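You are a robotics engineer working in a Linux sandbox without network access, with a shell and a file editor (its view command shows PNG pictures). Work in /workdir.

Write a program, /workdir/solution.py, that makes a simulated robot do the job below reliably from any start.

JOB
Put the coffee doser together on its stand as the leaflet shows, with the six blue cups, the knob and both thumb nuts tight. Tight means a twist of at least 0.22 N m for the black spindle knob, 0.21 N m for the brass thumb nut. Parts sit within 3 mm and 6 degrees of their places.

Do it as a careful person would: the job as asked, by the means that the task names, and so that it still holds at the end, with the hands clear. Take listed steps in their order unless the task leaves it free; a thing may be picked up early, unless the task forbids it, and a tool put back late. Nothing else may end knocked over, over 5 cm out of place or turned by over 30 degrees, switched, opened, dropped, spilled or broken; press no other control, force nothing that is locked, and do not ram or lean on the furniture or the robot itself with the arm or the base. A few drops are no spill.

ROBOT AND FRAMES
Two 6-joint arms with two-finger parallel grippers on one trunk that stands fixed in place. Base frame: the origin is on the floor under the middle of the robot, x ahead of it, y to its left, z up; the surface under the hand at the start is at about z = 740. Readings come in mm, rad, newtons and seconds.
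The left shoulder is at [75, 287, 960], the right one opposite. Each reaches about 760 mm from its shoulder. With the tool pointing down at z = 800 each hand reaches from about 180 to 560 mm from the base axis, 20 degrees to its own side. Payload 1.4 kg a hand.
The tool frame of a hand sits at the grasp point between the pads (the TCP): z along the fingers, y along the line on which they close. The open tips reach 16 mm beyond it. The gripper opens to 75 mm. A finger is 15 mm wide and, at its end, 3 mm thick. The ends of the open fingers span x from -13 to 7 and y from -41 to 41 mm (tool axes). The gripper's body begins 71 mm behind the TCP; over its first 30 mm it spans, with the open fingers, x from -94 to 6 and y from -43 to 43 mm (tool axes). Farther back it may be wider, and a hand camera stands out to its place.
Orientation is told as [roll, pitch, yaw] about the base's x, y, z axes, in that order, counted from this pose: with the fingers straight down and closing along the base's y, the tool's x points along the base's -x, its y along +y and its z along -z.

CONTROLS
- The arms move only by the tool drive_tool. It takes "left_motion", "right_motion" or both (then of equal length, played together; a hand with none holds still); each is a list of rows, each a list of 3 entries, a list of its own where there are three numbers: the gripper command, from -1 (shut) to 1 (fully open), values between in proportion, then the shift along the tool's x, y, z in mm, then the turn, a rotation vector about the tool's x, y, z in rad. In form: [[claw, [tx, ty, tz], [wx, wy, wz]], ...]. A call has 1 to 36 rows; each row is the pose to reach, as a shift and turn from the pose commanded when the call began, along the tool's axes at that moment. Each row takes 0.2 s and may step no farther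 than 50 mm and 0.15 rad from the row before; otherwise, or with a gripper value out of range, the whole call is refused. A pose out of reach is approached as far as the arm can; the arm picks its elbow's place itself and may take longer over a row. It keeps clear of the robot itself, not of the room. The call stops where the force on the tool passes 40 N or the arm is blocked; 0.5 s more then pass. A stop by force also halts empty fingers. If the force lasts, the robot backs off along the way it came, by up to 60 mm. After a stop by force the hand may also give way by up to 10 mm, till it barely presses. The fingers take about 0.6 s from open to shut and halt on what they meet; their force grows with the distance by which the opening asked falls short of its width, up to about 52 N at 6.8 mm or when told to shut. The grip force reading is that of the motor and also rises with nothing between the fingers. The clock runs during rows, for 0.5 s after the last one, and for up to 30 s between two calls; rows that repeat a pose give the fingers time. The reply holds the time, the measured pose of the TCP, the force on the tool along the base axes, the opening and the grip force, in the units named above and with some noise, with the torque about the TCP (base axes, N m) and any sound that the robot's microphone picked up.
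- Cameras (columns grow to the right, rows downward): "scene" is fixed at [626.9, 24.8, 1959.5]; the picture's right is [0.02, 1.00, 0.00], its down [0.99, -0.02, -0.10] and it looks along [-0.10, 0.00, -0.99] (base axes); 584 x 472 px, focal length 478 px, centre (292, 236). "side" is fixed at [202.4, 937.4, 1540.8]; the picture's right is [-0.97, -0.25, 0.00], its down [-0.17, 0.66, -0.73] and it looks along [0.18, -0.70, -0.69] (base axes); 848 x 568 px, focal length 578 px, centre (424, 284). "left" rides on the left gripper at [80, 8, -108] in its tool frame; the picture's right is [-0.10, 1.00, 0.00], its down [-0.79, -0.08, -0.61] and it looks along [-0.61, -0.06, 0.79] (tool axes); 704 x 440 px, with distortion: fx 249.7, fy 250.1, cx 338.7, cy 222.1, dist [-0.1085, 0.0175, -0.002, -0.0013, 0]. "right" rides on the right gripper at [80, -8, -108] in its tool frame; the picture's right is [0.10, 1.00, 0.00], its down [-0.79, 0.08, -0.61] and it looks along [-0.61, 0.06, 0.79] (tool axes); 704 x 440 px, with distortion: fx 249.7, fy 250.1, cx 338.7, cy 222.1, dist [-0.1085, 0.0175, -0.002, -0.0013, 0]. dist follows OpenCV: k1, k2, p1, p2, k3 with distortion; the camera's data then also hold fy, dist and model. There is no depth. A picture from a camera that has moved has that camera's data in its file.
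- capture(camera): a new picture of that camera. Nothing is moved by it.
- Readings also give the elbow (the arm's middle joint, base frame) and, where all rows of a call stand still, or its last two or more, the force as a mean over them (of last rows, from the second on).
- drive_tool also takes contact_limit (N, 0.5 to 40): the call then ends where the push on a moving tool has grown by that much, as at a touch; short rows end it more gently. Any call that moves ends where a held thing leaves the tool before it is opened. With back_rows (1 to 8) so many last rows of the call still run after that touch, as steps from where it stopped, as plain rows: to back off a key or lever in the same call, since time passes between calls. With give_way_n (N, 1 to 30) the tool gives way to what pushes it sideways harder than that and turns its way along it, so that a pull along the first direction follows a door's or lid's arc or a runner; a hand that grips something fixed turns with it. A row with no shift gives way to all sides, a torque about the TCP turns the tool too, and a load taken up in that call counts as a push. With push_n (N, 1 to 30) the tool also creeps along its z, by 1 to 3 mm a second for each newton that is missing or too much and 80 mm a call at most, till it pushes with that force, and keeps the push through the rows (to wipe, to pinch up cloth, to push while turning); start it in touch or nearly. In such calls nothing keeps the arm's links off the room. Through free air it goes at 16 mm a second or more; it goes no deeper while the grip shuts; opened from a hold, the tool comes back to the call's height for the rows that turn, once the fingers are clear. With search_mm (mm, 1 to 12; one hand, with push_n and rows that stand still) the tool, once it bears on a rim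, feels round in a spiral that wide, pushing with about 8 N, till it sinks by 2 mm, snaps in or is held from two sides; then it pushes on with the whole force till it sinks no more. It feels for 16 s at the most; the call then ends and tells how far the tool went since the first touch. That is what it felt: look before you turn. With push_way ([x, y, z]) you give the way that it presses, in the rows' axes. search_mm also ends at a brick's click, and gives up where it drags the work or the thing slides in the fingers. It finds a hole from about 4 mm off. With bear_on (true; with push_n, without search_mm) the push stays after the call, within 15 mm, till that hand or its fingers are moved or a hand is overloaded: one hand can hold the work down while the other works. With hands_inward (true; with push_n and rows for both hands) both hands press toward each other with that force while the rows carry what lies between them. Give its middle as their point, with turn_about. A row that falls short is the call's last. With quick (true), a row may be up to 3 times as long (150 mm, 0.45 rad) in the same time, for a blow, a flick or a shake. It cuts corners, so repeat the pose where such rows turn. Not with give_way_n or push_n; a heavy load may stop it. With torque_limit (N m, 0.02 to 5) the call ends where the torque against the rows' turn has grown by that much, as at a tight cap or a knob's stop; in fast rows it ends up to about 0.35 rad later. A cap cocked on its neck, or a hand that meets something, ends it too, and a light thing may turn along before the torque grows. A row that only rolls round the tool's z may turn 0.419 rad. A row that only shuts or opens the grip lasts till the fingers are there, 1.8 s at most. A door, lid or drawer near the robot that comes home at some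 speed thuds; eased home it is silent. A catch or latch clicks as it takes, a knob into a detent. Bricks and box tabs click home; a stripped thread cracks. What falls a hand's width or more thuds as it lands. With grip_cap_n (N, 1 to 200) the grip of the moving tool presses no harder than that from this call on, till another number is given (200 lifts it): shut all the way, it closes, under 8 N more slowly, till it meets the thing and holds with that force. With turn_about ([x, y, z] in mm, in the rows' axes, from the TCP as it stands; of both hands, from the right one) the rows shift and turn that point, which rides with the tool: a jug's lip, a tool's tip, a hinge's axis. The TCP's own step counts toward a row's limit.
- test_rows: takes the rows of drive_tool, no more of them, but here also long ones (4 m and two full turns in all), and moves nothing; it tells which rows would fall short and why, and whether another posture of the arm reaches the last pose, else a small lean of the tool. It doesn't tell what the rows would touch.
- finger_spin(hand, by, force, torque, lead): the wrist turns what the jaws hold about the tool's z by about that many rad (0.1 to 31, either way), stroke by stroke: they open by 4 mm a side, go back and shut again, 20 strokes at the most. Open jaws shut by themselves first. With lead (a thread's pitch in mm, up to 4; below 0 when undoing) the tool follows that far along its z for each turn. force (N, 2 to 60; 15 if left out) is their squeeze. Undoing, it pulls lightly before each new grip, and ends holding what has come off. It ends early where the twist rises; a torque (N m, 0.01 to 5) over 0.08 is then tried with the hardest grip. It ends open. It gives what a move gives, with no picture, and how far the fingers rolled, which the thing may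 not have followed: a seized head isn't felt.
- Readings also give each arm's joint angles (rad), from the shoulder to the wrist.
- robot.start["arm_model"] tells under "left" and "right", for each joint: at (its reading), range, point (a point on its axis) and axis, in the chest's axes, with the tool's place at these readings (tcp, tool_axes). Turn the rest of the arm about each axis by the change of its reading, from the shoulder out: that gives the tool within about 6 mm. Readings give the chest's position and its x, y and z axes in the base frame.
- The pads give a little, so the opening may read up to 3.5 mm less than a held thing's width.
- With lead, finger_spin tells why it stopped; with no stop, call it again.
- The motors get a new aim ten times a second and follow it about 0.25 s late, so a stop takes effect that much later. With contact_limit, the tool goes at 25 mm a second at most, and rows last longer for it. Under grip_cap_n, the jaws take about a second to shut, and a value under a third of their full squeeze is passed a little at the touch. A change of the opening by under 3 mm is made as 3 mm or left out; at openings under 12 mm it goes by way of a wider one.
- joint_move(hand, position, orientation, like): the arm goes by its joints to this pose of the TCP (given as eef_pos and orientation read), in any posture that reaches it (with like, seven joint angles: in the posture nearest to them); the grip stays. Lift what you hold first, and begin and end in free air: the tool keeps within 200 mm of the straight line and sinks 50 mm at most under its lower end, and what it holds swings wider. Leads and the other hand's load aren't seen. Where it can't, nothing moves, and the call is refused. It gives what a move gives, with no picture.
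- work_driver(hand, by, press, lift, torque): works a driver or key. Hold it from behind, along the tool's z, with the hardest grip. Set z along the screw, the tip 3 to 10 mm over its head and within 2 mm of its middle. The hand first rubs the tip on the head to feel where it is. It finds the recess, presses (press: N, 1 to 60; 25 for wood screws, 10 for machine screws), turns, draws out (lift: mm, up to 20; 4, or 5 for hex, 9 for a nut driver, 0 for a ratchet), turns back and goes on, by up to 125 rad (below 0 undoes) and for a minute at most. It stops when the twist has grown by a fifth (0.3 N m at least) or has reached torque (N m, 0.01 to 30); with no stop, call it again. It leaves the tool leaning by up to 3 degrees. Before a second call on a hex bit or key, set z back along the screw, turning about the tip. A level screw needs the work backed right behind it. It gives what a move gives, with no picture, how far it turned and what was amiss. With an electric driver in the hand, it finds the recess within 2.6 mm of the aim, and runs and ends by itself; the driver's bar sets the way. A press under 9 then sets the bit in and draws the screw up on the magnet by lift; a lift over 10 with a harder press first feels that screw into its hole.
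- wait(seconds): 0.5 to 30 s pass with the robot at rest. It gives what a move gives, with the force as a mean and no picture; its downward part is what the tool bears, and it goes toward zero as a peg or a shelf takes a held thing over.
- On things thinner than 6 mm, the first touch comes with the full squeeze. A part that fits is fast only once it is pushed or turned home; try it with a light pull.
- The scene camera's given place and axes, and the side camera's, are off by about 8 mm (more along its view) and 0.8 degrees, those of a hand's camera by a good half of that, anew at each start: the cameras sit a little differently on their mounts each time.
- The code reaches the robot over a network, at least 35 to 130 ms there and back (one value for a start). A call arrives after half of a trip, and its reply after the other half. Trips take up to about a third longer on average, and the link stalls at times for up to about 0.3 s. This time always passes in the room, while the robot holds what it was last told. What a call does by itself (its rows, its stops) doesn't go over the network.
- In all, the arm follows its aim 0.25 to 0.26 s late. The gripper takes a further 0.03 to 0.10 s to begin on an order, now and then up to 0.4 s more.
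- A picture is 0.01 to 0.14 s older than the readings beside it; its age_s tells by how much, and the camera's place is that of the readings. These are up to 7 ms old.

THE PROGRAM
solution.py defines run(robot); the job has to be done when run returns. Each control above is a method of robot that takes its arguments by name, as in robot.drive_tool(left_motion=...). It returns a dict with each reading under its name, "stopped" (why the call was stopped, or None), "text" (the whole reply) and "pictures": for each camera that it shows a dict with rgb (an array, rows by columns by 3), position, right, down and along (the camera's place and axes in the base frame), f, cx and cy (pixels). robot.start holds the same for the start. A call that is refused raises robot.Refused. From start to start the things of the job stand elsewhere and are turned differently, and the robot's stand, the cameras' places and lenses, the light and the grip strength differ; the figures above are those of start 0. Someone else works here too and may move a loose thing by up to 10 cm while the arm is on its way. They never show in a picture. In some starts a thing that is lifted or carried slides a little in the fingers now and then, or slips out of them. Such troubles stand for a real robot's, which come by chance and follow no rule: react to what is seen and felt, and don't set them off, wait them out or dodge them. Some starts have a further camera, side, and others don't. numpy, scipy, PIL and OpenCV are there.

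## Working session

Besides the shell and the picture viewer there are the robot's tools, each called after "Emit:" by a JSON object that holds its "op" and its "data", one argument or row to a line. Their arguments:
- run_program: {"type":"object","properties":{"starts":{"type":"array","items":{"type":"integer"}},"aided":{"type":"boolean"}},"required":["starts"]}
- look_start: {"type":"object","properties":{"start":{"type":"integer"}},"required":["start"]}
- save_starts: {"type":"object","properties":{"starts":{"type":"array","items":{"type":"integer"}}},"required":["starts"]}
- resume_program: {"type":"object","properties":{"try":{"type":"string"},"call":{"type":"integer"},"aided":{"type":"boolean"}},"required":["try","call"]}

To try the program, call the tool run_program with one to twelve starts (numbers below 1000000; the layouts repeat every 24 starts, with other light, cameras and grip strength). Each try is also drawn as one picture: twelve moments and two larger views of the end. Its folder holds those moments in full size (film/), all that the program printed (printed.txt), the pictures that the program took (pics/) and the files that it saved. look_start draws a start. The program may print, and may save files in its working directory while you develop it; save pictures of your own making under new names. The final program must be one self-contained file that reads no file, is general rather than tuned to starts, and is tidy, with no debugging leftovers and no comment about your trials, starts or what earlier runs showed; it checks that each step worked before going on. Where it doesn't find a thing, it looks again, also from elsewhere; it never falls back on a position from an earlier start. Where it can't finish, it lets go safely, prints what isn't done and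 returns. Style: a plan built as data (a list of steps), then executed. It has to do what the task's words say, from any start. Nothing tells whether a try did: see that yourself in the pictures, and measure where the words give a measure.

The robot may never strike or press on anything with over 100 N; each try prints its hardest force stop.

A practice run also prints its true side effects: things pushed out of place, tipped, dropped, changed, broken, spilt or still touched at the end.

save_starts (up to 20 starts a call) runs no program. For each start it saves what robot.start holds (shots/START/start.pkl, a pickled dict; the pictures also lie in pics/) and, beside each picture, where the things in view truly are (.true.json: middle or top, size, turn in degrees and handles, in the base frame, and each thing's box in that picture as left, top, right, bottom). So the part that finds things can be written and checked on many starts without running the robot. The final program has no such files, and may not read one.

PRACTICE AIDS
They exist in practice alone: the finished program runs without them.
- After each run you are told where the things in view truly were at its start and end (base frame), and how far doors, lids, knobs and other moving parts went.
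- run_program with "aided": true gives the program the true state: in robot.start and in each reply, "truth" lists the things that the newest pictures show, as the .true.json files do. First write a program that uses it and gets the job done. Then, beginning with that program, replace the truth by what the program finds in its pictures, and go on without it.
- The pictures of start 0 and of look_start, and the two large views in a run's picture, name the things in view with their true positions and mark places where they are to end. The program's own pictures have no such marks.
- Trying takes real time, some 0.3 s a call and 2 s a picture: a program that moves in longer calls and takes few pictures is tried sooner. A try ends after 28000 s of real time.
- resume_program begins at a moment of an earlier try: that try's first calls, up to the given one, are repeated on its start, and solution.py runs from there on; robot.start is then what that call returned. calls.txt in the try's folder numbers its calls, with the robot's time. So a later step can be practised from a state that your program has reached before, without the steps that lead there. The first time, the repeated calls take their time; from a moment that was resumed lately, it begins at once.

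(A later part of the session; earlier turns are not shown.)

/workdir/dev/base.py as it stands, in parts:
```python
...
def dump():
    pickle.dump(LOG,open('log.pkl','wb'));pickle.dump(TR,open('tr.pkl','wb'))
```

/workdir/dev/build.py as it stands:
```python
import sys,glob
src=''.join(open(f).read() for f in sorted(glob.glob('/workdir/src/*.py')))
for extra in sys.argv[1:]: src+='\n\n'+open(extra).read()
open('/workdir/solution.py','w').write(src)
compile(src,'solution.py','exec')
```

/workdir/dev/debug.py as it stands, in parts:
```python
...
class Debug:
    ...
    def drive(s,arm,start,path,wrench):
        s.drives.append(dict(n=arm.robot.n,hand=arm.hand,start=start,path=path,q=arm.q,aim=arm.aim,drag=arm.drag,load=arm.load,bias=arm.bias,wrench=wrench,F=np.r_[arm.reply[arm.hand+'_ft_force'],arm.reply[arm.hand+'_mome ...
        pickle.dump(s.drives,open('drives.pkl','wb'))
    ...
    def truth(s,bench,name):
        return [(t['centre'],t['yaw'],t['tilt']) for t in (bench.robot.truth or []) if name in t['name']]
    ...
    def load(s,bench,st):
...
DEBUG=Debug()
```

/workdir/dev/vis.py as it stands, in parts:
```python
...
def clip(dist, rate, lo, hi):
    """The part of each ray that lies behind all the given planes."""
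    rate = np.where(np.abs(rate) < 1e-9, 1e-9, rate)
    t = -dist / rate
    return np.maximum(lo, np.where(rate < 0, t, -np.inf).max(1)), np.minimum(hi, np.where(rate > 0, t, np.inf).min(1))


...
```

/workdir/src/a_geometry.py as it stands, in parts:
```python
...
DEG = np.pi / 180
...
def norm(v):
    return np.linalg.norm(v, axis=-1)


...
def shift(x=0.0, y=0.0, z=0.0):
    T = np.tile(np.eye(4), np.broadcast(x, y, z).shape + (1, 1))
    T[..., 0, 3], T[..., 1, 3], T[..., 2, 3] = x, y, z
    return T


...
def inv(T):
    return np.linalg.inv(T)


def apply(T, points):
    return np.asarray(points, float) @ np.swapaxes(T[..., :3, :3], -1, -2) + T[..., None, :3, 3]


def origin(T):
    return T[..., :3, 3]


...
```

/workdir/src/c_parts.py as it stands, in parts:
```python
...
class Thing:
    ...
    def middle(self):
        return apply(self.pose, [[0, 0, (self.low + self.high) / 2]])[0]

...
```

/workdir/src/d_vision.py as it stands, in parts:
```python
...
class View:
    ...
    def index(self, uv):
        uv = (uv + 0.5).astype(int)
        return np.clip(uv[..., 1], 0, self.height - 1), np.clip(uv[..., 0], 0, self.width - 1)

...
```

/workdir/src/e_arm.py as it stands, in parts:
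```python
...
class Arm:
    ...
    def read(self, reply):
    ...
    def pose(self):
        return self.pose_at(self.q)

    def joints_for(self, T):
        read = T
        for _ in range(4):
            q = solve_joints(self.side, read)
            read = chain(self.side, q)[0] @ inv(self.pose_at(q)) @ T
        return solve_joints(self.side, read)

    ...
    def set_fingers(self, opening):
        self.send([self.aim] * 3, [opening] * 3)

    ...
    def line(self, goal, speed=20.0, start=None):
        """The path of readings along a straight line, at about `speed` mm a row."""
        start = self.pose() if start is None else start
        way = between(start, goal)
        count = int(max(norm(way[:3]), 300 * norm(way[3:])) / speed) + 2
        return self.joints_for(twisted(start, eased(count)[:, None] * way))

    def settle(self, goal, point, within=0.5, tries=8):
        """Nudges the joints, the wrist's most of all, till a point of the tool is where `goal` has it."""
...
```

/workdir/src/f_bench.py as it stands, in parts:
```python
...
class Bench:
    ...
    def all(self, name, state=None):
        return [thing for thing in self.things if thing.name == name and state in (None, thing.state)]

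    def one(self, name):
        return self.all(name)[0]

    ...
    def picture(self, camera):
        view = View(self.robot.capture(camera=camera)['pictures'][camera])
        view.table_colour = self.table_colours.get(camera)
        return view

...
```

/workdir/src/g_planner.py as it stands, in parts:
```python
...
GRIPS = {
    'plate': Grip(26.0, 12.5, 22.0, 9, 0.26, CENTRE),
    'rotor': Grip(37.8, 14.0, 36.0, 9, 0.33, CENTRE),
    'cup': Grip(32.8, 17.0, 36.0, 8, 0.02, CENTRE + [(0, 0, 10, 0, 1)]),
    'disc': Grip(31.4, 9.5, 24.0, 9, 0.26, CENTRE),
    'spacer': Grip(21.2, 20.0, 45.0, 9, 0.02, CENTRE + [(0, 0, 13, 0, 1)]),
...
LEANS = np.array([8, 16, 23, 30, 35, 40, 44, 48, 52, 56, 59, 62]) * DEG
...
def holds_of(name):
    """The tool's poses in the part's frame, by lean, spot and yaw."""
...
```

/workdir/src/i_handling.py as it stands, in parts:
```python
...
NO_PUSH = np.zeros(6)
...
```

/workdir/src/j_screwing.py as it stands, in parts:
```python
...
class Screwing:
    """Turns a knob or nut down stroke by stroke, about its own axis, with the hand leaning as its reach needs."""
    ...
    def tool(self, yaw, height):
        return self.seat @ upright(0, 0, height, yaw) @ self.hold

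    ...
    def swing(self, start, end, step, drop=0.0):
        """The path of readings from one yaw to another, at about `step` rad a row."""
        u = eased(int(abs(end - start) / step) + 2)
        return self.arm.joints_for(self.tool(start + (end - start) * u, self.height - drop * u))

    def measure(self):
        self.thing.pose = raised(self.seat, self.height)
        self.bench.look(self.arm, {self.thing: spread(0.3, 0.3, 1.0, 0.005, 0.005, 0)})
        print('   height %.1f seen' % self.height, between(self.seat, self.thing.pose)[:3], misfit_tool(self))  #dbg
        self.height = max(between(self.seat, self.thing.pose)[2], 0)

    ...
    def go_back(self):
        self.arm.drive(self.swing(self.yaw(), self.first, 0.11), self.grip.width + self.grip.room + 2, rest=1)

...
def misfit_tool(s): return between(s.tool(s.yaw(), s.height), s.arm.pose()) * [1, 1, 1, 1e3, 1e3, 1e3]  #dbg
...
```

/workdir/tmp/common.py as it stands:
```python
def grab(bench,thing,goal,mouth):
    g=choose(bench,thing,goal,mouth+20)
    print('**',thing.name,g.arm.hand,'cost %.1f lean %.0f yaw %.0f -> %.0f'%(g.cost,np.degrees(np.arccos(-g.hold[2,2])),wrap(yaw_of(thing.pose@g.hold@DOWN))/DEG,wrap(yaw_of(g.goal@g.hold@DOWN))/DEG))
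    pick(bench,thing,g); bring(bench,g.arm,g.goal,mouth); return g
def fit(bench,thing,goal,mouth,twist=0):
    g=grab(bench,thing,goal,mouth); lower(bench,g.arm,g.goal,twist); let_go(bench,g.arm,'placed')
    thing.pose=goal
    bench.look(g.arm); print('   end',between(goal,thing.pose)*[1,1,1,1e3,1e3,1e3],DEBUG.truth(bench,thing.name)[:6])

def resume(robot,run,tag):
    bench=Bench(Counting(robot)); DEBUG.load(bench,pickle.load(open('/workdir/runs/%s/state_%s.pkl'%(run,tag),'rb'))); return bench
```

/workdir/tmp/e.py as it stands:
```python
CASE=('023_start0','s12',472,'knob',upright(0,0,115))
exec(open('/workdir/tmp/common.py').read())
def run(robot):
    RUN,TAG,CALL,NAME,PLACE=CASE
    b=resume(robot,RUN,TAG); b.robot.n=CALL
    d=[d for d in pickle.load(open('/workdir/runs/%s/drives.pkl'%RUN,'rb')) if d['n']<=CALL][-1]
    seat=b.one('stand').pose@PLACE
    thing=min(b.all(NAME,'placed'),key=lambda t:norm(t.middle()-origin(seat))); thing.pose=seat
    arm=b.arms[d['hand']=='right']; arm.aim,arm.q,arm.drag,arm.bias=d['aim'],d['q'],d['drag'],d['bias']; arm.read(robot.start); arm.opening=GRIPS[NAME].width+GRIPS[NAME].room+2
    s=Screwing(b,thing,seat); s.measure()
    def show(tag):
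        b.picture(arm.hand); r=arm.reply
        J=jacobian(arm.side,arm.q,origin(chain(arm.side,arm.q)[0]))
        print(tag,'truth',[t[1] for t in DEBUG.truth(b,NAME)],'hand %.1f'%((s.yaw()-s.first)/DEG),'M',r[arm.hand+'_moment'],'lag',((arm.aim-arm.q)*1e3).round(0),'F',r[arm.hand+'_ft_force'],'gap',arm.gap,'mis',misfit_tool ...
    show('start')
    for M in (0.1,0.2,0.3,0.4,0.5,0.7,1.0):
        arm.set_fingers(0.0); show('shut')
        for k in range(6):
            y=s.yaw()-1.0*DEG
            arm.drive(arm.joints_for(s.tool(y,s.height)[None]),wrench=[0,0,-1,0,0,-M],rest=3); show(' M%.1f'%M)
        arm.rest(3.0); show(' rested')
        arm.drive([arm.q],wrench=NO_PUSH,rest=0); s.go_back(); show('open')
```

Emit:
{"op": "resume_program", "data": {
  "try": "023_start0",
  "call": 472,
  "aided": true
}}

```text
start 0: the program ran to its end; ended at 1322 s after 135 calls; force stops 0; side effects: none; picture: runs/026_start0/film.png
truly, at the start (base frame, mm): white wear plate middle [558.0, 400.0, 751.0], turned -70.0 degrees; cup rotor middle [357.0, 356.0, 758.0], turned -76.0 degrees; blue dosing cup middle [296.0, 146.0, 762.0], turned -45.0 degrees; blue dosing cup middle [548.0, -260.0, 762.0], turned 94.0 degrees; blue dosing cup middle [447.0, -153.0, 762.0], turned 161.0 degrees; blue dosing cup middle [349.0, -3.0, 762.0], turned -54.0 degrees; blue dosing cup middle [411.0, -82.0, 762.0], turned 4.0 degrees; blue dosing cup middle [439.0, -346.0, 762.0], turned 157.0 degrees; gold top disc middle [513.0, 546.0, 752.0], turned -85.0 degrees; black spacer middle [360.0, 155.0, 762.0], turned 34.0 degrees; black spacer middle [275.0, 75.0, 762.0], turned -4.0 degrees; hopper bridge middle [502.0, -20.0, 746.0], turned 3.0 degrees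; clear hopper middle [660.0, -123.0, 782.0], turned -93.0 degrees; hopper lid middle [725.0, -262.0, 755.0], turned -141.0 degrees; black spindle knob middle [667.0, 170.0, 751.0], turned -48.0 degrees; brass thumb nut middle [279.0, -23.0, 747.0], turned 128.0 degrees
truly, at the end (base frame, mm): white wear plate middle [518.0, 155.0, 796.0], turned -90.0 degrees; cup rotor middle [518.0, 155.0, 813.0], turned -89.0 degrees; blue dosing cup middle [544.0, 200.0, 817.0], turned -37.0 degrees; blue dosing cup middle [492.0, 110.0, 817.0], turned 122.0 degrees; blue dosing cup middle [492.0, 200.0, 817.0], turned -160.0 degrees; blue dosing cup middle [570.0, 155.0, 817.0], turned -25.0 degrees; blue dosing cup middle [544.0, 111.0, 817.0], turned 14.0 degrees; blue dosing cup middle [466.0, 155.0, 817.0], turned -154.0 degrees; gold top disc middle [518.0, 155.0, 843.0], turned -151.0 degrees; black spacer middle [570.0, 252.0, 821.0], turned 33.0 degrees; black spacer middle [570.0, 59.0, 821.0], turned 6.0 degrees; hopper bridge middle [502.0, -20.0, 746.0], turned 3.0 degrees; clear hopper middle [660.0, -123.0, 782.0], turned -93.0 degrees; hopper lid middle [725.0, -262.0, 755.0], turned -141.0 degrees; black spindle knob middle [518.0, 155.0, 866.0], turned -43.0 degrees; brass thumb nut middle [279.0, -23.0, 747.0], turned 128.0 degrees
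t 1289.8
 M0.7 truth [-29.0] hand -3.0 M [-0.18, -0.48, 0.42] lag [ 11. -15.  24. -23. -18. -66.] F [3.5, -2.1, 1.1] gap 38.6 mis [-0.6  0.2 -0.3  4.6  7.6] t 1291.4
 M0.7 truth [-31.0] hand -5.1 M [0.07, -0.2, 0.38] lag [  8.  -9.  13. -11. -19. -54.] F [-2.5, 1.0, -0.7] gap 38.6 mis [-0.3  0.8 -0.3  5.2  4.9] t 1293.0
 M0.7 truth [-32.0] hand -6.4 M [-0.27, -0.6, 0.47] lag [  6. -15.  24. -22. -24. -70.] F [2.1, -1.7, 1.3] gap 38.6 mis [-0.1  0.4 -0.3  6.9  4.5] t 1294.6
 M0.7 truth [-34.0] hand -7.9 M [-0.01, -0.24, 0.49] lag [  0. -13.  20. -18. -22. -66.] F [4.2, -2.2, 2.4] gap 38.6 mis [-0.2 -0.3 -0.2  4.9  3.9] t 1296.1
 M0.7 truth [-35.0] hand -9.3 M [-0.06, -0.33, 0.53] lag [ -1. -12.  18. -17. -23. -69.] F [3.9, -2.2, 1.7] gap 38.6 mis [-0.5 -0.5 -0.1  4.6  2.8] t 1297.7
 rested truth [-35.0] hand -9.8 M [-0.2, -0.51, 0.35] lag [ -1. -12.  18. -15. -21. -60.] F [2.7, -1.7, 1.8] gap 38.6 mis [-0.5 -0.8 -0.1  4.5  4.3] t 1301.5
open truth [-35.0] hand 0.3 M [-0.07, -0.04, -0.03] lag [ 6.  5.  4. -8.  8. -1.] F [-5.3, 1.0, -0.2] gap 51.9 mis [-0.3  0.4 -0.7  2.8  4.4] t 1304.1
shut truth [-35.0] hand 0.3 M [-0.08, 0.15, -0.03] lag [ 6.  6.  2. -6.  8. -1.] F [-1.2, 0.8, 0.8] gap 39.8 mis [-0.3  0.4 -0.5  2.4  3.3] t 1305.7
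 M1.0 truth [-35.0] hand -3.4 M [-0.22, -0.4, 0.38] lag [ 18. -10.  11.  -5. -17. -53.] F [0.6, 1.2, -0.5] gap 39.4 mis [-0.2  0.5 -0.4  9.7  7.7] t 1307.3
 M1.0 truth [-36.0] hand -7.6 M [0.0, -0.09, 0.35] lag [ 10.  -9.  11.  -0. -27. -45.] F [5.1, -1.7, 2.1] gap 39.0 mis [ 0.7  0.9 -0.3 16.3  3.6] t 1308.9
 M1.0 truth [-36.0] hand -10.6 M [-0.15, -0.53, 0.45] lag [  5. -10.  13.  -8. -28. -67.] F [3.6, -1.1, -0.2] gap 38.6 mis [ 0.3  1.  -0.2 11.7  2.9] t 1310.5
 M1.0 truth [-38.0] hand -13.0 M [-0.07, -0.43, 0.6] lag [  5.  -9.  11.  -7. -31. -77.] F [3.2, -2.3, 0.9] gap 38.6 mis [ 0.2  1.2 -0.4  9.7  0.9] t 1312.0
 M1.0 truth [-40.0] hand -15.3 M [0.07, -0.19, 0.73] lag [  6. -13.  18. -14. -28. -80.] F [3.5, -2.4, 1.9] gap 38.6 mis [ 0.2  0.7 -0.3  6.1  3.8] t 1313.6
 M1.0 truth [-42.0] hand -17.2 M [0.32, 0.17, 0.93] lag [  5. -10.  15. -13. -32. -88.] F [8.0, -4.8, 2.7] gap 38.6 mis [-0.1  0.7  0.   6.8  1.1] t 1315.4
 rested truth [-43.0] hand -18.0 M [-0.1, -0.34, 0.6] lag [  5.  -9.  12.  -7. -29. -74.] F [3.3, -1.8, 1.7] gap 38.6 mis [ 0.1  0.4 -0.2  7.5  1.4] t 1319.2
open truth [-43.0] hand -0.1 M [-0.04, -0.02, -0.02] lag [ 8.  7. -1.  2. 14.  4.] F [-5.7, 2.2, -0.7] gap 51.9 mis [ 0.5 -0.9 -0.7 -5.1  0.4] t 1322.2
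```

```bash
cd /workdir; cut -c1-190 runs/026_start0/printed.txt
```

```text
** stroke left cost 5.5 lean 23 [ 50. -80.] t 0
   look#473 l d [-0.1  1.4 -0. ] [-4.9 -5.9 -3. ] sta0.66 pla0.76 dis0.71 rot0.49 cup0.75 cup0.70 cup0.69 cup0.74 cup0.77 kno0.43 spa0.60 spa0.73
   height 0.0 seen [-0.1 -0.  -0.4] [-0.3 -0.5 -1.   0.7 -1.6 -0. ]
start truth [4.0] hand 0.2 M [-0.01, -0.02, -0.01] lag [  7.  13. -14.   9.  10.   6.] F [-3.7, 1.5, -1.4] gap 51.9 mis [-0.3 -0.5 -1.   0.7 -1.6] t 0
shut truth [4.0] hand 0.3 M [-0.24, -0.22, -0.09] lag [ 7.  9. -5.  1.  9.  5.] F [-0.6, 0.7, 0.6] gap 39.0 mis [-0.5 -0.4 -0.7  2.8  1.6] t 1199.8
 M0.1 truth [3.0] hand -0.1 M [0.11, 0.06, 0.16] lag [ -1.  -9.  10. -14. -15. -26.] F [4.3, -2.5, 1.9] gap 39.0 mis [-0.8 -0.2 -0.7  3.2  1.6] t 1201.4
 M0.1 truth [3.0] hand -0.8 M [0.06, -0.13, 0.07] lag [ -7.  -9.  10. -13. -12. -19.] F [3.5, -2.2, 2.2] gap 39.0 mis [-0.8  0.  -0.7  2.   3.5] t 1203.0
 M0.1 truth [2.0] hand -1.1 M [-0.2, -0.49, 0.04] lag [ -6. -12.  16. -19. -13. -25.] F [1.8, -2.0, 1.4] gap 39.0 mis [-0.5  0.4 -0.7  2.8  4.1] t 1204.6
 M0.1 truth [2.0] hand -1.2 M [0.09, -0.09, 0.08] lag [ -6. -14.  19. -23. -14. -30.] F [1.2, -1.3, 0.8] gap 39.0 mis [-0.5  0.3 -0.6  2.9  4.2] t 1206.1
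 M0.1 truth [2.0] hand -1.4 M [0.02, -0.04, 0.1] lag [ -6. -14.  20. -23. -13. -27.] F [1.3, -1.8, 0.7] gap 39.0 mis [-0.6  0.3 -0.6  3.   5.4] t 1207.7
 M0.1 truth [2.0] hand -1.8 M [-0.01, -0.16, 0.02] lag [ -7. -16.  22. -24. -14. -24.] F [1.2, -2.5, 1.0] gap 39.0 mis [-0.5  0.3 -0.7  4.3  6.1] t 1209.3
 rested truth [2.0] hand -1.8 M [0.05, -0.03, 0.05] lag [ -6. -15.  22. -24. -12. -24.] F [1.9, -0.8, 0.5] gap 39.0 mis [-0.5  0.2 -0.6  2.5  6.6] t 1213.1
open truth [2.0] hand 0.5 M [-0.04, 0.04, -0.03] lag [-5.  7. -3. -1.  9.  0.] F [-2.0, 0.3, 0.0] gap 51.9 mis [ 0.3 -0.8  2.1 -6.3 -1.2] t 1215.9
shut truth [2.0] hand 0.6 M [-0.07, -0.12, -0.07] lag [-5.  8. -4. -3.  7.  0.] F [-2.1, 0.7, -0.4] gap 39.0 mis [-0.4  0.1  1.8 -3.   1.4] t 1217.5
 M0.2 truth [1.0] hand -0.3 M [-0.28, -0.51, 0.02] lag [  0.  -4.  16. -19.   9. -27.] F [3.3, -0.6, 2.2] gap 39.0 mis [-0.4 -0.1  2.2 -3.   1.6] t 1219.1
 M0.2 truth [0.0] hand -1.0 M [-0.23, -0.45, 0.03] lag [  2.  -4.  15. -20.   9. -29.] F [2.5, -1.2, 2.3] gap 39.0 mis [-0.8  0.2  1.9 -1.3  2.5] t 1220.7
 M0.2 truth [0.0] hand -1.5 M [-0.28, -0.6, 0.05] lag [  2.  -8.  23. -27.   4. -33.] F [0.2, -0.1, 2.2] gap 39.0 mis [-0.4  0.1  2.2  0.   2.6] t 1222.2
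 M0.2 truth [-1.0] hand -2.3 M [-0.2, -0.38, 0.02] lag [  2.  -6.  18. -22.  -6. -29.] F [1.7, 0.3, 2.3] gap 39.0 mis [-0.3  0.4  2.2  2.   0.8] t 1223.8
 M0.2 truth [-2.0] hand -3.3 M [-0.08, -0.14, 0.1] lag [  1.  -3.  13. -18. -12. -25.] F [3.6, -1.9, 1.6] gap 39.0 mis [-0.7  0.2  2.2  0.9  0.9] t 1225.4
 M0.2 truth [-2.0] hand -3.9 M [-0.21, -0.55, 0.05] lag [ -2.  -8.  23. -27. -12. -32.] F [-0.2, -0.6, 1.1] gap 39.0 mis [-0.6 -0.2  2.2  0.4  3.4] t 1227.0
 rested truth [-2.0] hand -4.0 M [-0.28, -0.62, 0.03] lag [ -2.  -8.  23. -26. -12. -30.] F [0.5, 0.3, 0.3] gap 39.0 mis [-0.5 -0.2  2.2  0.7  3.4] t 1230.8
open truth [-2.0] hand 0.4 M [-0.03, 0.0, -0.05] lag [ 1. 12. -2.  2.  8.  2.] F [-3.3, 1.5, 0.2] gap 51.9 mis [ 1.2  0.5  0.9  1.2 -3.6] t 1233.4
shut truth [-2.0] hand 0.5 M [-0.15, -0.27, -0.08] lag [ 1.  9.  3. -5.  6. -1.] F [-5.9, 2.0, 0.7] gap 39.4 mis [ 0.9  0.9  0.7  3.8 -0.6] t 1235.0
 M0.3 truth [-3.0] hand -1.0 M [-0.33, -0.53, 0.03] lag [  8.  -7.  16. -12. -17. -23.] F [1.2, 0.5, 0.4] gap 39.4 mis [0.7 1.4 1.1 5.7 0.1] t 1236.6
 M0.3 truth [-4.0] hand -2.3 M [-0.39, -0.47, 0.03] lag [ 12.  -7.  17. -14. -17. -28.] F [2.7, 0.3, 0.3] gap 39.4 mis [ 0.6  1.2  1.   5.1 -0.2] t 1238.2
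 M0.3 truth [-6.0] hand -3.4 M [-0.32, -0.49, 0.04] lag [ 12.  -7.  17. -15. -18. -32.] F [2.7, 0.4, 1.9] gap 39.4 mis [ 0.6  1.   1.   4.9 -1.2] t 1239.8
 M0.3 truth [-7.0] hand -4.7 M [-0.31, -0.42, 0.04] lag [ 12.  -7.  16. -13. -18. -30.] F [3.1, 0.3, 1.7] gap 39.4 mis [ 0.6  0.9  0.8  4.8 -1. ] t 1241.3
 M0.3 truth [-8.0] hand -5.9 M [-0.34, -0.49, 0.03] lag [ 12.  -5.  13. -10. -19. -29.] F [1.6, 0.4, 1.3] gap 39.4 mis [ 0.6  0.9  1.   5.4 -2.6] t 1242.9
 M0.3 truth [-9.0] hand -6.9 M [-0.19, -0.51, 0.1] lag [ 11.  -8.  17. -14. -19. -34.] F [-0.4, 0.9, -0.1] gap 39.4 mis [ 0.8  1.   0.8  4.7 -1.7] t 1244.5
 rested truth [-9.0] hand -7.1 M [-0.04, -0.16, 0.16] lag [ 11.  -8.  17. -14. -19. -30.] F [0.5, -0.8, 1.3] gap 39.4 mis [ 0.7  1.1  0.8  5.8 -0.8] t 1248.3
open truth [-9.0] hand 0.3 M [-0.05, -0.01, -0.04] lag [ 8.  7. -4. -1.  8.  0.] F [-4.6, 2.3, -0.7] gap 52.3 mis [-0.8  0.7 -2.2  3.6  6.3] t 1251.1
shut truth [-9.0] hand 0.3 M [-0.33, -0.42, -0.02] lag [ 6.  5.  1. -3.  8. -1.] F [-1.6, 2.1, 0.2] gap 39.8 mis [-0.4 -0.2 -2.   3.3  5.4] t 1252.7
 M0.4 truth [-11.0] hand -1.7 M [0.21, 0.33, 0.19] lag [  7.  -9.   8.  -8. -13. -29.] F [9.8, -3.7, 1.8] gap 39.8 mis [-0.8  0.2 -1.6  4.   6.3] t 1254.4
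 M0.4 truth [-12.0] hand -3.3 M [-0.1, -0.11, 0.19] lag [  2. -11.  12. -12. -16. -35.] F [6.4, -2.7, 2.1] gap 39.8 mis [-0.7  0.1 -1.6  4.8  5.7] t 1256.0
 M0.4 truth [-14.0] hand -5.1 M [0.08, 0.07, 0.22] lag [ -1. -14.  16. -14. -12. -32.] F [4.4, -3.9, 1.2] gap 39.8 mis [-0.5  0.2 -1.9  2.3  9.2] t 1257.6
 M0.4 truth [-16.0] hand -6.8 M [-0.04, -0.14, 0.17] lag [ -2. -14.  16. -15. -15. -35.] F [4.5, -1.6, 1.9] gap 39.8 mis [-0.5  0.3 -2.   4.4  7.7] t 1259.2
 M0.4 truth [-17.0] hand -8.3 M [0.03, -0.07, 0.18] lag [ -3. -13.  14. -14. -17. -38.] F [5.0, -1.8, 1.0] gap 39.8 mis [-0.7  0.2 -2.   5.3  6.6] t 1260.8
 M0.4 truth [-19.0] hand -9.9 M [0.04, -0.21, 0.21] lag [ -3. -12.  12. -12. -18. -36.] F [-0.5, -0.2, -0.5] gap 39.8 mis [-0.7  0.2 -1.8  5.7  6. ] t 1262.4
 rested truth [-19.0] hand -10.1 M [-0.02, -0.17, 0.15] lag [ -3. -12.  12. -11. -16. -31.] F [0.3, -1.3, -0.6] gap 39.8 mis [-0.6  0.  -1.8  4.9  6.3] t 1266.2
open truth [-19.0] hand 0.0 M [-0.05, 0.0, -0.04] lag [ 8. 11. -6.  6. 11.  6.] F [-4.6, 2.2, -1.0] gap 51.9 mis [ 0.8  0.6 -0.3 -2.1 -1.2] t 1269.0
shut truth [-19.0] hand 0.2 M [-0.47, -0.37, -0.06] lag [ 9.  7. -1. -1. 11.  3.] F [-1.7, 2.0, 0.2] gap 39.4 mis [ 0.4  0.7 -0.7 -1.   2.8] t 1270.6
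 M0.5 truth [-20.0] hand -1.1 M [-0.31, -0.21, 0.24] lag [ 15. -10.  15. -13.   4. -49.] F [3.8, -0.4, 2.0] gap 39.4 mis [ 0.   0.4 -0.3  0.   3.2] t 1272.2
 M0.5 truth [-21.0] hand -2.2 M [-0.15, -0.17, 0.28] lag [ 14. -12.  18. -17.  -8. -53.] F [3.5, -1.3, 0.5] gap 39.4 mis [ 0.   0.9 -0.2  4.6  3.1] t 1273.7
 M0.5 truth [-22.0] hand -3.4 M [-0.39, -0.4, 0.29] lag [ 14. -13.  19. -16. -16. -51.] F [3.2, 0.1, 1.5] gap 39.4 mis [ 0.1  0.4 -0.4  2.1  3.5] t 1275.3
 M0.5 truth [-23.0] hand -4.5 M [-0.3, -0.26, 0.33] lag [ 14. -13.  19. -18. -19. -53.] F [3.4, -0.9, 0.8] gap 39.4 mis [-0.1  0.5 -0.3  4.4  3.4] t 1276.9
 M0.5 truth [-24.0] hand -5.5 M [-0.16, -0.13, 0.38] lag [ 11. -15.  22. -20. -21. -55.] F [4.0, -1.1, 1.2] gap 39.4 mis [-0.1  0.6 -0.5  6.   3.9] t 1278.5
 M0.5 truth [-26.0] hand -6.6 M [-0.38, -0.51, 0.34] lag [  8. -15.  22. -19. -20. -54.] F [3.4, -0.8, 0.9] gap 39.4 mis [ 0.2  0.5 -0.5  5.3  3. ] t 1280.0
 rested truth [-26.0] hand -6.9 M [-0.32, -0.41, 0.26] lag [  9. -15.  22. -18. -19. -47.] F [2.8, 0.0, 1.0] gap 39.4 mis [ 0.3  0.8 -0.5  5.7  4.4] t 1283.8
open truth [-26.0] hand 0.1 M [-0.04, -0.02, -0.07] lag [ 7.  9. -1. -2.  8.  3.] F [-4.7, 2.5, -1.3] gap 52.3 mis [-0.2  0.3 -0.   2.5  2.4] t 1286.7
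shut truth [-26.0] hand 0.2 M [-0.35, -0.46, -0.06] lag [ 7.  5.  4. -6.  8.  1.] F [-6.0, 3.1, -0.1] gap 38.6 mis [-0.   0.2 -0.2  2.7  3.6] t 1288.2
 M0.7 truth [-27.0] hand -1.6 M [-0.35, -0.55, 0.38] lag [ 14. -13.  21. -19. -17. -61.] F [3.3, -0.4, 0.1] gap 38.6 mis [-0.5  0.3 -0.2  5.   6.9] t 1289.8
 M0.7 truth [-29.0] hand -3.0 M [-0.18, -0.48, 0.42] lag [ 11. -15.  24. -23. -18. -66.] F [3.5, -2.1, 1.1] gap 38.6 mis [-0.6  0.2 -0.3  4.6  7.6] t 1291.4
 M0.7 truth [-31.0] hand -5.1 M [0.07, -0.2, 0.38] lag [  8.  -9.  13. -11. -19. -54.] F [-2.5, 1.0, -0.7] gap 38.6 mis [-0.3  0.8 -0.3  5.2  4.9] t 1293.0
 M0.7 truth [-32.0] hand -6.4 M [-0.27, -0.6, 0.47] lag [  6. -15.  24. -22. -24. -70.] F [2.1, -1.7, 1.3] gap 38.6 mis [-0.1  0.4 -0.3  6.9  4.5] t 1294.6
 M0.7 truth [-34.0] hand -7.9 M [-0.01, -0.24, 0.49] lag [  0. -13.  20. -18. -22. -66.] F [4.2, -2.2, 2.4] gap 38.6 mis [-0.2 -0.3 -0.2  4.9  3.9] t 1296.1
 M0.7 truth [-35.0] hand -9.3 M [-0.06, -0.33, 0.53] lag [ -1. -12.  18. -17. -23. -69.] F [3.9, -2.2, 1.7] gap 38.6 mis [-0.5 -0.5 -0.1  4.6  2.8] t 1297.7
 rested truth [-35.0] hand -9.8 M [-0.2, -0.51, 0.35] lag [ -1. -12.  18. -15. -21. -60.] F [2.7, -1.7, 1.8] gap 38.6 mis [-0.5 -0.8 -0.1  4.5  4.3] t 1301.5
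open truth [-35.0] hand 0.3 M [-0.07, -0.04, -0.03] lag [ 6.  5.  4. -8.  8. -1.] F [-5.3, 1.0, -0.2] gap 51.9 mis [-0.3  0.4 -0.7  2.8  4.4] t 1304.1
shut truth [-35.0] hand 0.3 M [-0.08, 0.15, -0.03] lag [ 6.  6.  2. -6.  8. -1.] F [-1.2, 0.8, 0.8] gap 39.8 mis [-0.3  0.4 -0.5  2.4  3.3] t 1305.7
 M1.0 truth [-35.0] hand -3.4 M [-0.22, -0.4, 0.38] lag [ 18. -10.  11.  -5. -17. -53.] F [0.6, 1.2, -0.5] gap 39.4 mis [-0.2  0.5 -0.4  9.7  7.7] t 1307.3
 M1.0 truth [-36.0] hand -7.6 M [0.0, -0.09, 0.35] lag [ 10.  -9.  11.  -0. -27. -45.] F [5.1, -1.7, 2.1] gap 39.0 mis [ 0.7  0.9 -0.3 16.3  3.6] t 1308.9
 M1.0 truth [-36.0] hand -10.6 M [-0.15, -0.53, 0.45] lag [  5. -10.  13.  -8. -28. -67.] F [3.6, -1.1, -0.2] gap 38.6 mis [ 0.3  1.  -0.2 11.7  2.9] t 1310.5
 M1.0 truth [-38.0] hand -13.0 M [-0.07, -0.43, 0.6] lag [  5.  -9.  11.  -7. -31. -77.] F [3.2, -2.3, 0.9] gap 38.6 mis [ 0.2  1.2 -0.4  9.7  0.9] t 1312.0
 M1.0 truth [-40.0] hand -15.3 M [0.07, -0.19, 0.73] lag [  6. -13.  18. -14. -28. -80.] F [3.5, -2.4, 1.9] gap 38.6 mis [ 0.2  0.7 -0.3  6.1  3.8] t 1313.6
 M1.0 truth [-42.0] hand -17.2 M [0.32, 0.17, 0.93] lag [  5. -10.  15. -13. -32. -88.] F [8.0, -4.8, 2.7] gap 38.6 mis [-0.1  0.7  0.   6.8  1.1] t 1315.4
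 rested truth [-43.0] hand -18.0 M [-0.1, -0.34, 0.6] lag [  5.  -9.  12.  -7. -29. -74.] F [3.3, -1.8, 1.7] gap 38.6 mis [ 0.1  0.4 -0.2  7.5  1.4] t 1319.2
open truth [-43.0] hand -0.1 M [-0.04, -0.02, -0.02] lag [ 8.  7. -1.  2. 14.  4.] F [-5.7, 2.2, -0.7] gap 51.9 mis [ 0.5 -0.9 -0.7 -5.1  0.4] t 1322.2
```

```bash
cd /workdir; cat > tmp/e_tight.py <<'EOF'
exec(open('/workdir/tmp/common.py').read())
def run(robot):
    RUN,TAG,CALL,NAME,PLACE=CASE
    b=resume(robot,RUN,TAG); b.robot.n=CALL
    d=[d for d in pickle.load(open('/workdir/runs/%s/drives.pkl'%RUN,'rb')) if d['n']<=CALL][-1]
    seat=b.one('stand').pose@PLACE
    thing=min(b.all(NAME,'placed'),key=lambda t:norm(t.middle()-origin(seat))); thing.pose=seat
    arm=b.arms[d['hand']=='right']; arm.aim,arm.q,arm.drag,arm.bias=d['aim'],d['q'],d['drag'],d['bias']; arm.read(robot.start); arm.opening=GRIPS[NAME].width+GRIPS[NAME].room+2
    s=Screwing(b,thing,seat); s.measure(); rec=[]
    def show(tag):
        b.picture(arm.hand); r=arm.reply
        rec.append((tag,[t[1] for t in DEBUG.truth(b,NAME)],s.yaw(),arm.q,arm.aim,arm.bias,r[arm.hand+'_ft_force'],r[arm.hand+'_moment'])); pickle.dump(rec,open('rec.pkl','wb'))
        print(tag,'truth',[t[1] for t in DEBUG.truth(b,NAME)],'hand %.1f'%((s.yaw()-s.first)/DEG),'Mz',r[arm.hand+'_moment'][2],'lag',((arm.aim-arm.q)*1e3).round(0),'gap',arm.gap,'mis',misfit_tool(s)[:3])
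    s.first,s.last=20*DEG,-40*DEG
    for lean,ff,deeper in VAR:
        print('--- lean',lean,'ff',ff,'deeper',deeper)
        s.hold=shift(x=deeper)@holds_of(NAME)[list(np.round(LEANS/DEG)).index(lean),0,0]
        arm.drive(arm.line(s.tool(s.last,0),8)); s.measure(); show('start')
        if VAR.index((lean,ff,deeper)):
            arm.drive(s.swing(s.last,s.last+40*DEG,0.06),0.0,[0,0,0,0,0,0.1]); show('loosened')
        s.go_back(); s.measure(); arm.settle(s.tool(s.first,0),apply(inv(s.hold),[(0,0,5)])[0],0.7,4); arm.set_fingers(0.0); show('shut')
        yaw=s.first; M=0
        while yaw>s.last:
            yaw-=3*DEG
            arm.drive(arm.joints_for(s.tool(yaw,s.height)[None]),wrench=[0,0,0,0,0,-M*ff],rest=2); show('  ')
            M=np.clip(9.5*(abs(arm.aim-arm.q)[5]-0.015),0,0.4)
        arm.drive([arm.q],wrench=NO_PUSH,rest=0); arm.set_fingers(40); show('open')
EOF
(echo "CASE=('023_start0','s15',573,'nut',upright(52,97,115)); VAR=[(44,0,0),(44,1,0),(30,1,0),(52,1,0),(44,1,3),(23,1,0)]"; cat tmp/e_tight.py) > tmp/e.py; python3 dev/build.py dev/debug.py tmp/e.py
```

```text
(no output)
```

Emit:
{"op": "resume_program", "data": {
  "try": "023_start0",
  "call": 573,
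  "aided": true
}}

```text
start 0: the program ran to its end; ended at 1943 s after 337 calls; force stops 0; side effects: none; picture: runs/027_start0/film.png
truly, at the start (base frame, mm): white wear plate middle [558.0, 400.0, 751.0], turned -70.0 degrees; cup rotor middle [357.0, 356.0, 758.0], turned -76.0 degrees; blue dosing cup middle [296.0, 146.0, 762.0], turned -45.0 degrees; blue dosing cup middle [548.0, -260.0, 762.0], turned 94.0 degrees; blue dosing cup middle [447.0, -153.0, 762.0], turned 161.0 degrees; blue dosing cup middle [349.0, -3.0, 762.0], turned -54.0 degrees; blue dosing cup middle [411.0, -82.0, 762.0], turned 4.0 degrees; blue dosing cup middle [439.0, -346.0, 762.0], turned 157.0 degrees; gold top disc middle [513.0, 546.0, 752.0], turned -85.0 degrees; black spacer middle [360.0, 155.0, 762.0], turned 34.0 degrees; black spacer middle [275.0, 75.0, 762.0], turned -4.0 degrees; hopper bridge middle [502.0, -20.0, 746.0], turned 3.0 degrees; clear hopper middle [660.0, -123.0, 782.0], turned -93.0 degrees; hopper lid middle [725.0, -262.0, 755.0], turned -141.0 degrees; black spindle knob middle [667.0, 170.0, 751.0], turned -48.0 degrees; brass thumb nut middle [279.0, -23.0, 747.0], turned 128.0 degrees
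truly, at the end (base frame, mm): white wear plate middle [518.0, 155.0, 796.0], turned -90.0 degrees; cup rotor middle [518.0, 155.0, 813.0], turned -89.0 degrees; blue dosing cup middle [544.0, 201.0, 817.0], turned -36.0 degrees; blue dosing cup middle [492.0, 110.0, 817.0], turned 122.0 degrees; blue dosing cup middle [492.0, 200.0, 817.0], turned -160.0 degrees; blue dosing cup middle [570.0, 156.0, 817.0], turned -24.0 degrees; blue dosing cup middle [544.0, 111.0, 817.0], turned 14.0 degrees; blue dosing cup middle [466.0, 155.0, 817.0], turned -154.0 degrees; gold top disc middle [518.0, 155.0, 843.0], turned -150.0 degrees; black spacer middle [570.0, 252.0, 821.0], turned 33.0 degrees; hopper bridge middle [570.0, 155.0, 849.0], turned -90.0 degrees; clear hopper middle [660.0, -123.0, 782.0], turned -93.0 degrees; hopper lid middle [725.0, -262.0, 755.0], turned -141.0 degrees; black spindle knob middle [518.0, 155.0, 866.0], turned -30.0 degrees; brass thumb nut middle [570.0, 252.0, 862.0], turned 144.0 degrees; brass thumb nut middle [359.0, 91.0, 747.0], turned 119.0 degrees
pa0.84
   height 0.0 seen [-0.  -0.1 -0.2] [-1.  -0.1 -1.8 -5.3 13.6  0. ]
shut truth [162.0, 119.0] hand -0.1 Mz 0.06 lag [  4. -18.   2.  -6. -21. -48.] gap 26.5 mis [-0.1 -0.4  1.2]
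   truth [161.0, 119.0] hand -1.9 Mz 0.23 lag [ -7. -14.  17. -22. -39. -72.] gap 26.5 mis [-0.4 -1.2  0.6]
   truth [156.0, 119.0] hand -6.1 Mz 0.33 lag [ -7. -14.  17. -19. -44. -89.] gap 26.5 mis [-0.2 -1.5  0.7]
   truth [154.0, 119.0] hand -8.9 Mz 0.4 lag [ -7. -18.  26. -27. -46. -93.] gap 26.5 mis [-0.2 -1.6  0.7]
   truth [151.0, 119.0] hand -11.6 Mz 0.43 lag [ -8. -13.  16. -19. -50. -98.] gap 26.5 mis [-0.2 -1.4  0.6]
   truth [150.0, 119.0] hand -14.5 Mz 0.45 lag [  -8.  -12.   12.  -14.  -51. -100.] gap 26.5 mis [ 0.1 -1.6  0.7]
   truth [150.0, 119.0] hand -17.8 Mz 0.41 lag [ -6. -10.  10. -10. -47. -95.] gap 26.9 mis [ 0.7 -1.2  0.8]
   truth [150.0, 119.0] hand -21.1 Mz 0.35 lag [ -6. -12.  11. -10. -44. -89.] gap 26.9 mis [ 1.  -1.2  0.5]
   truth [150.0, 119.0] hand -24.8 Mz 0.27 lag [ -4.  -7.   2.  -1. -38. -77.] gap 26.5 mis [ 1.  -1.   0.5]
   truth [149.0, 119.0] hand -28.0 Mz 0.22 lag [ -5.  15. -12.  13. -39. -72.] gap 26.5 mis [ 1.  -0.8  0.4]
   truth [149.0, 119.0] hand -31.5 Mz 0.13 lag [ -5.  19. -15.  16. -37. -64.] gap 26.1 mis [ 1.  -1.1  0.3]
   truth [149.0, 119.0] hand -33.7 Mz 0.28 lag [ -5.  19. -16.  19. -41. -78.] gap 26.1 mis [ 1.5 -0.9  0.1]
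   truth [149.0, 119.0] hand -36.1 Mz 0.34 lag [ -7.  20. -19.  24. -47. -89.] gap 26.1 mis [ 2.  -1.2  0.2]
   truth [149.0, 119.0] hand -38.4 Mz 0.48 lag [  -5.   23.  -26.   32.  -45. -100.] gap 26.1 mis [ 2.1 -1.1  0.1]
   truth [147.0, 119.0] hand -41.1 Mz 0.51 lag [  -5.   25.  -29.   35.  -45. -107.] gap 26.1 mis [ 2.1 -1.3  0.2]
   truth [146.0, 119.0] hand -43.8 Mz 0.57 lag [  -5.   27.  -33.   39.  -44. -112.] gap 26.1 mis [ 2.1 -1.4  0.1]
   truth [145.0, 119.0] hand -47.1 Mz 0.51 lag [  -6.   25.  -30.   37.  -42. -108.] gap 26.5 mis [ 2.  -2.  -0.1]
   truth [145.0, 119.0] hand -50.3 Mz 0.41 lag [  -5.   23.  -26.   32.  -39. -103.] gap 26.5 mis [ 2.  -1.7 -0.2]
   truth [144.0, 119.0] hand -53.5 Mz 0.43 lag [  -4.   28.  -34.   37.  -37. -100.] gap 26.9 mis [ 1.5 -1.4  0.1]
   truth [144.0, 119.0] hand -56.9 Mz 0.35 lag [ -3.  31. -40.  40. -33. -91.] gap 26.9 mis [ 1.2 -1.3 -0.1]
   truth [144.0] hand -60.5 Mz 0.22 lag [ -4.  26. -32.  33. -32. -84.] gap 26.5 mis [ 1.4 -2.1 -0.1]
open truth [144.0] hand -60.5 Mz 0.01 lag [ -6.  17. -19.  15. -27. -48.] gap 39.8 mis [ 1.2 -1.9 -1.9]
```

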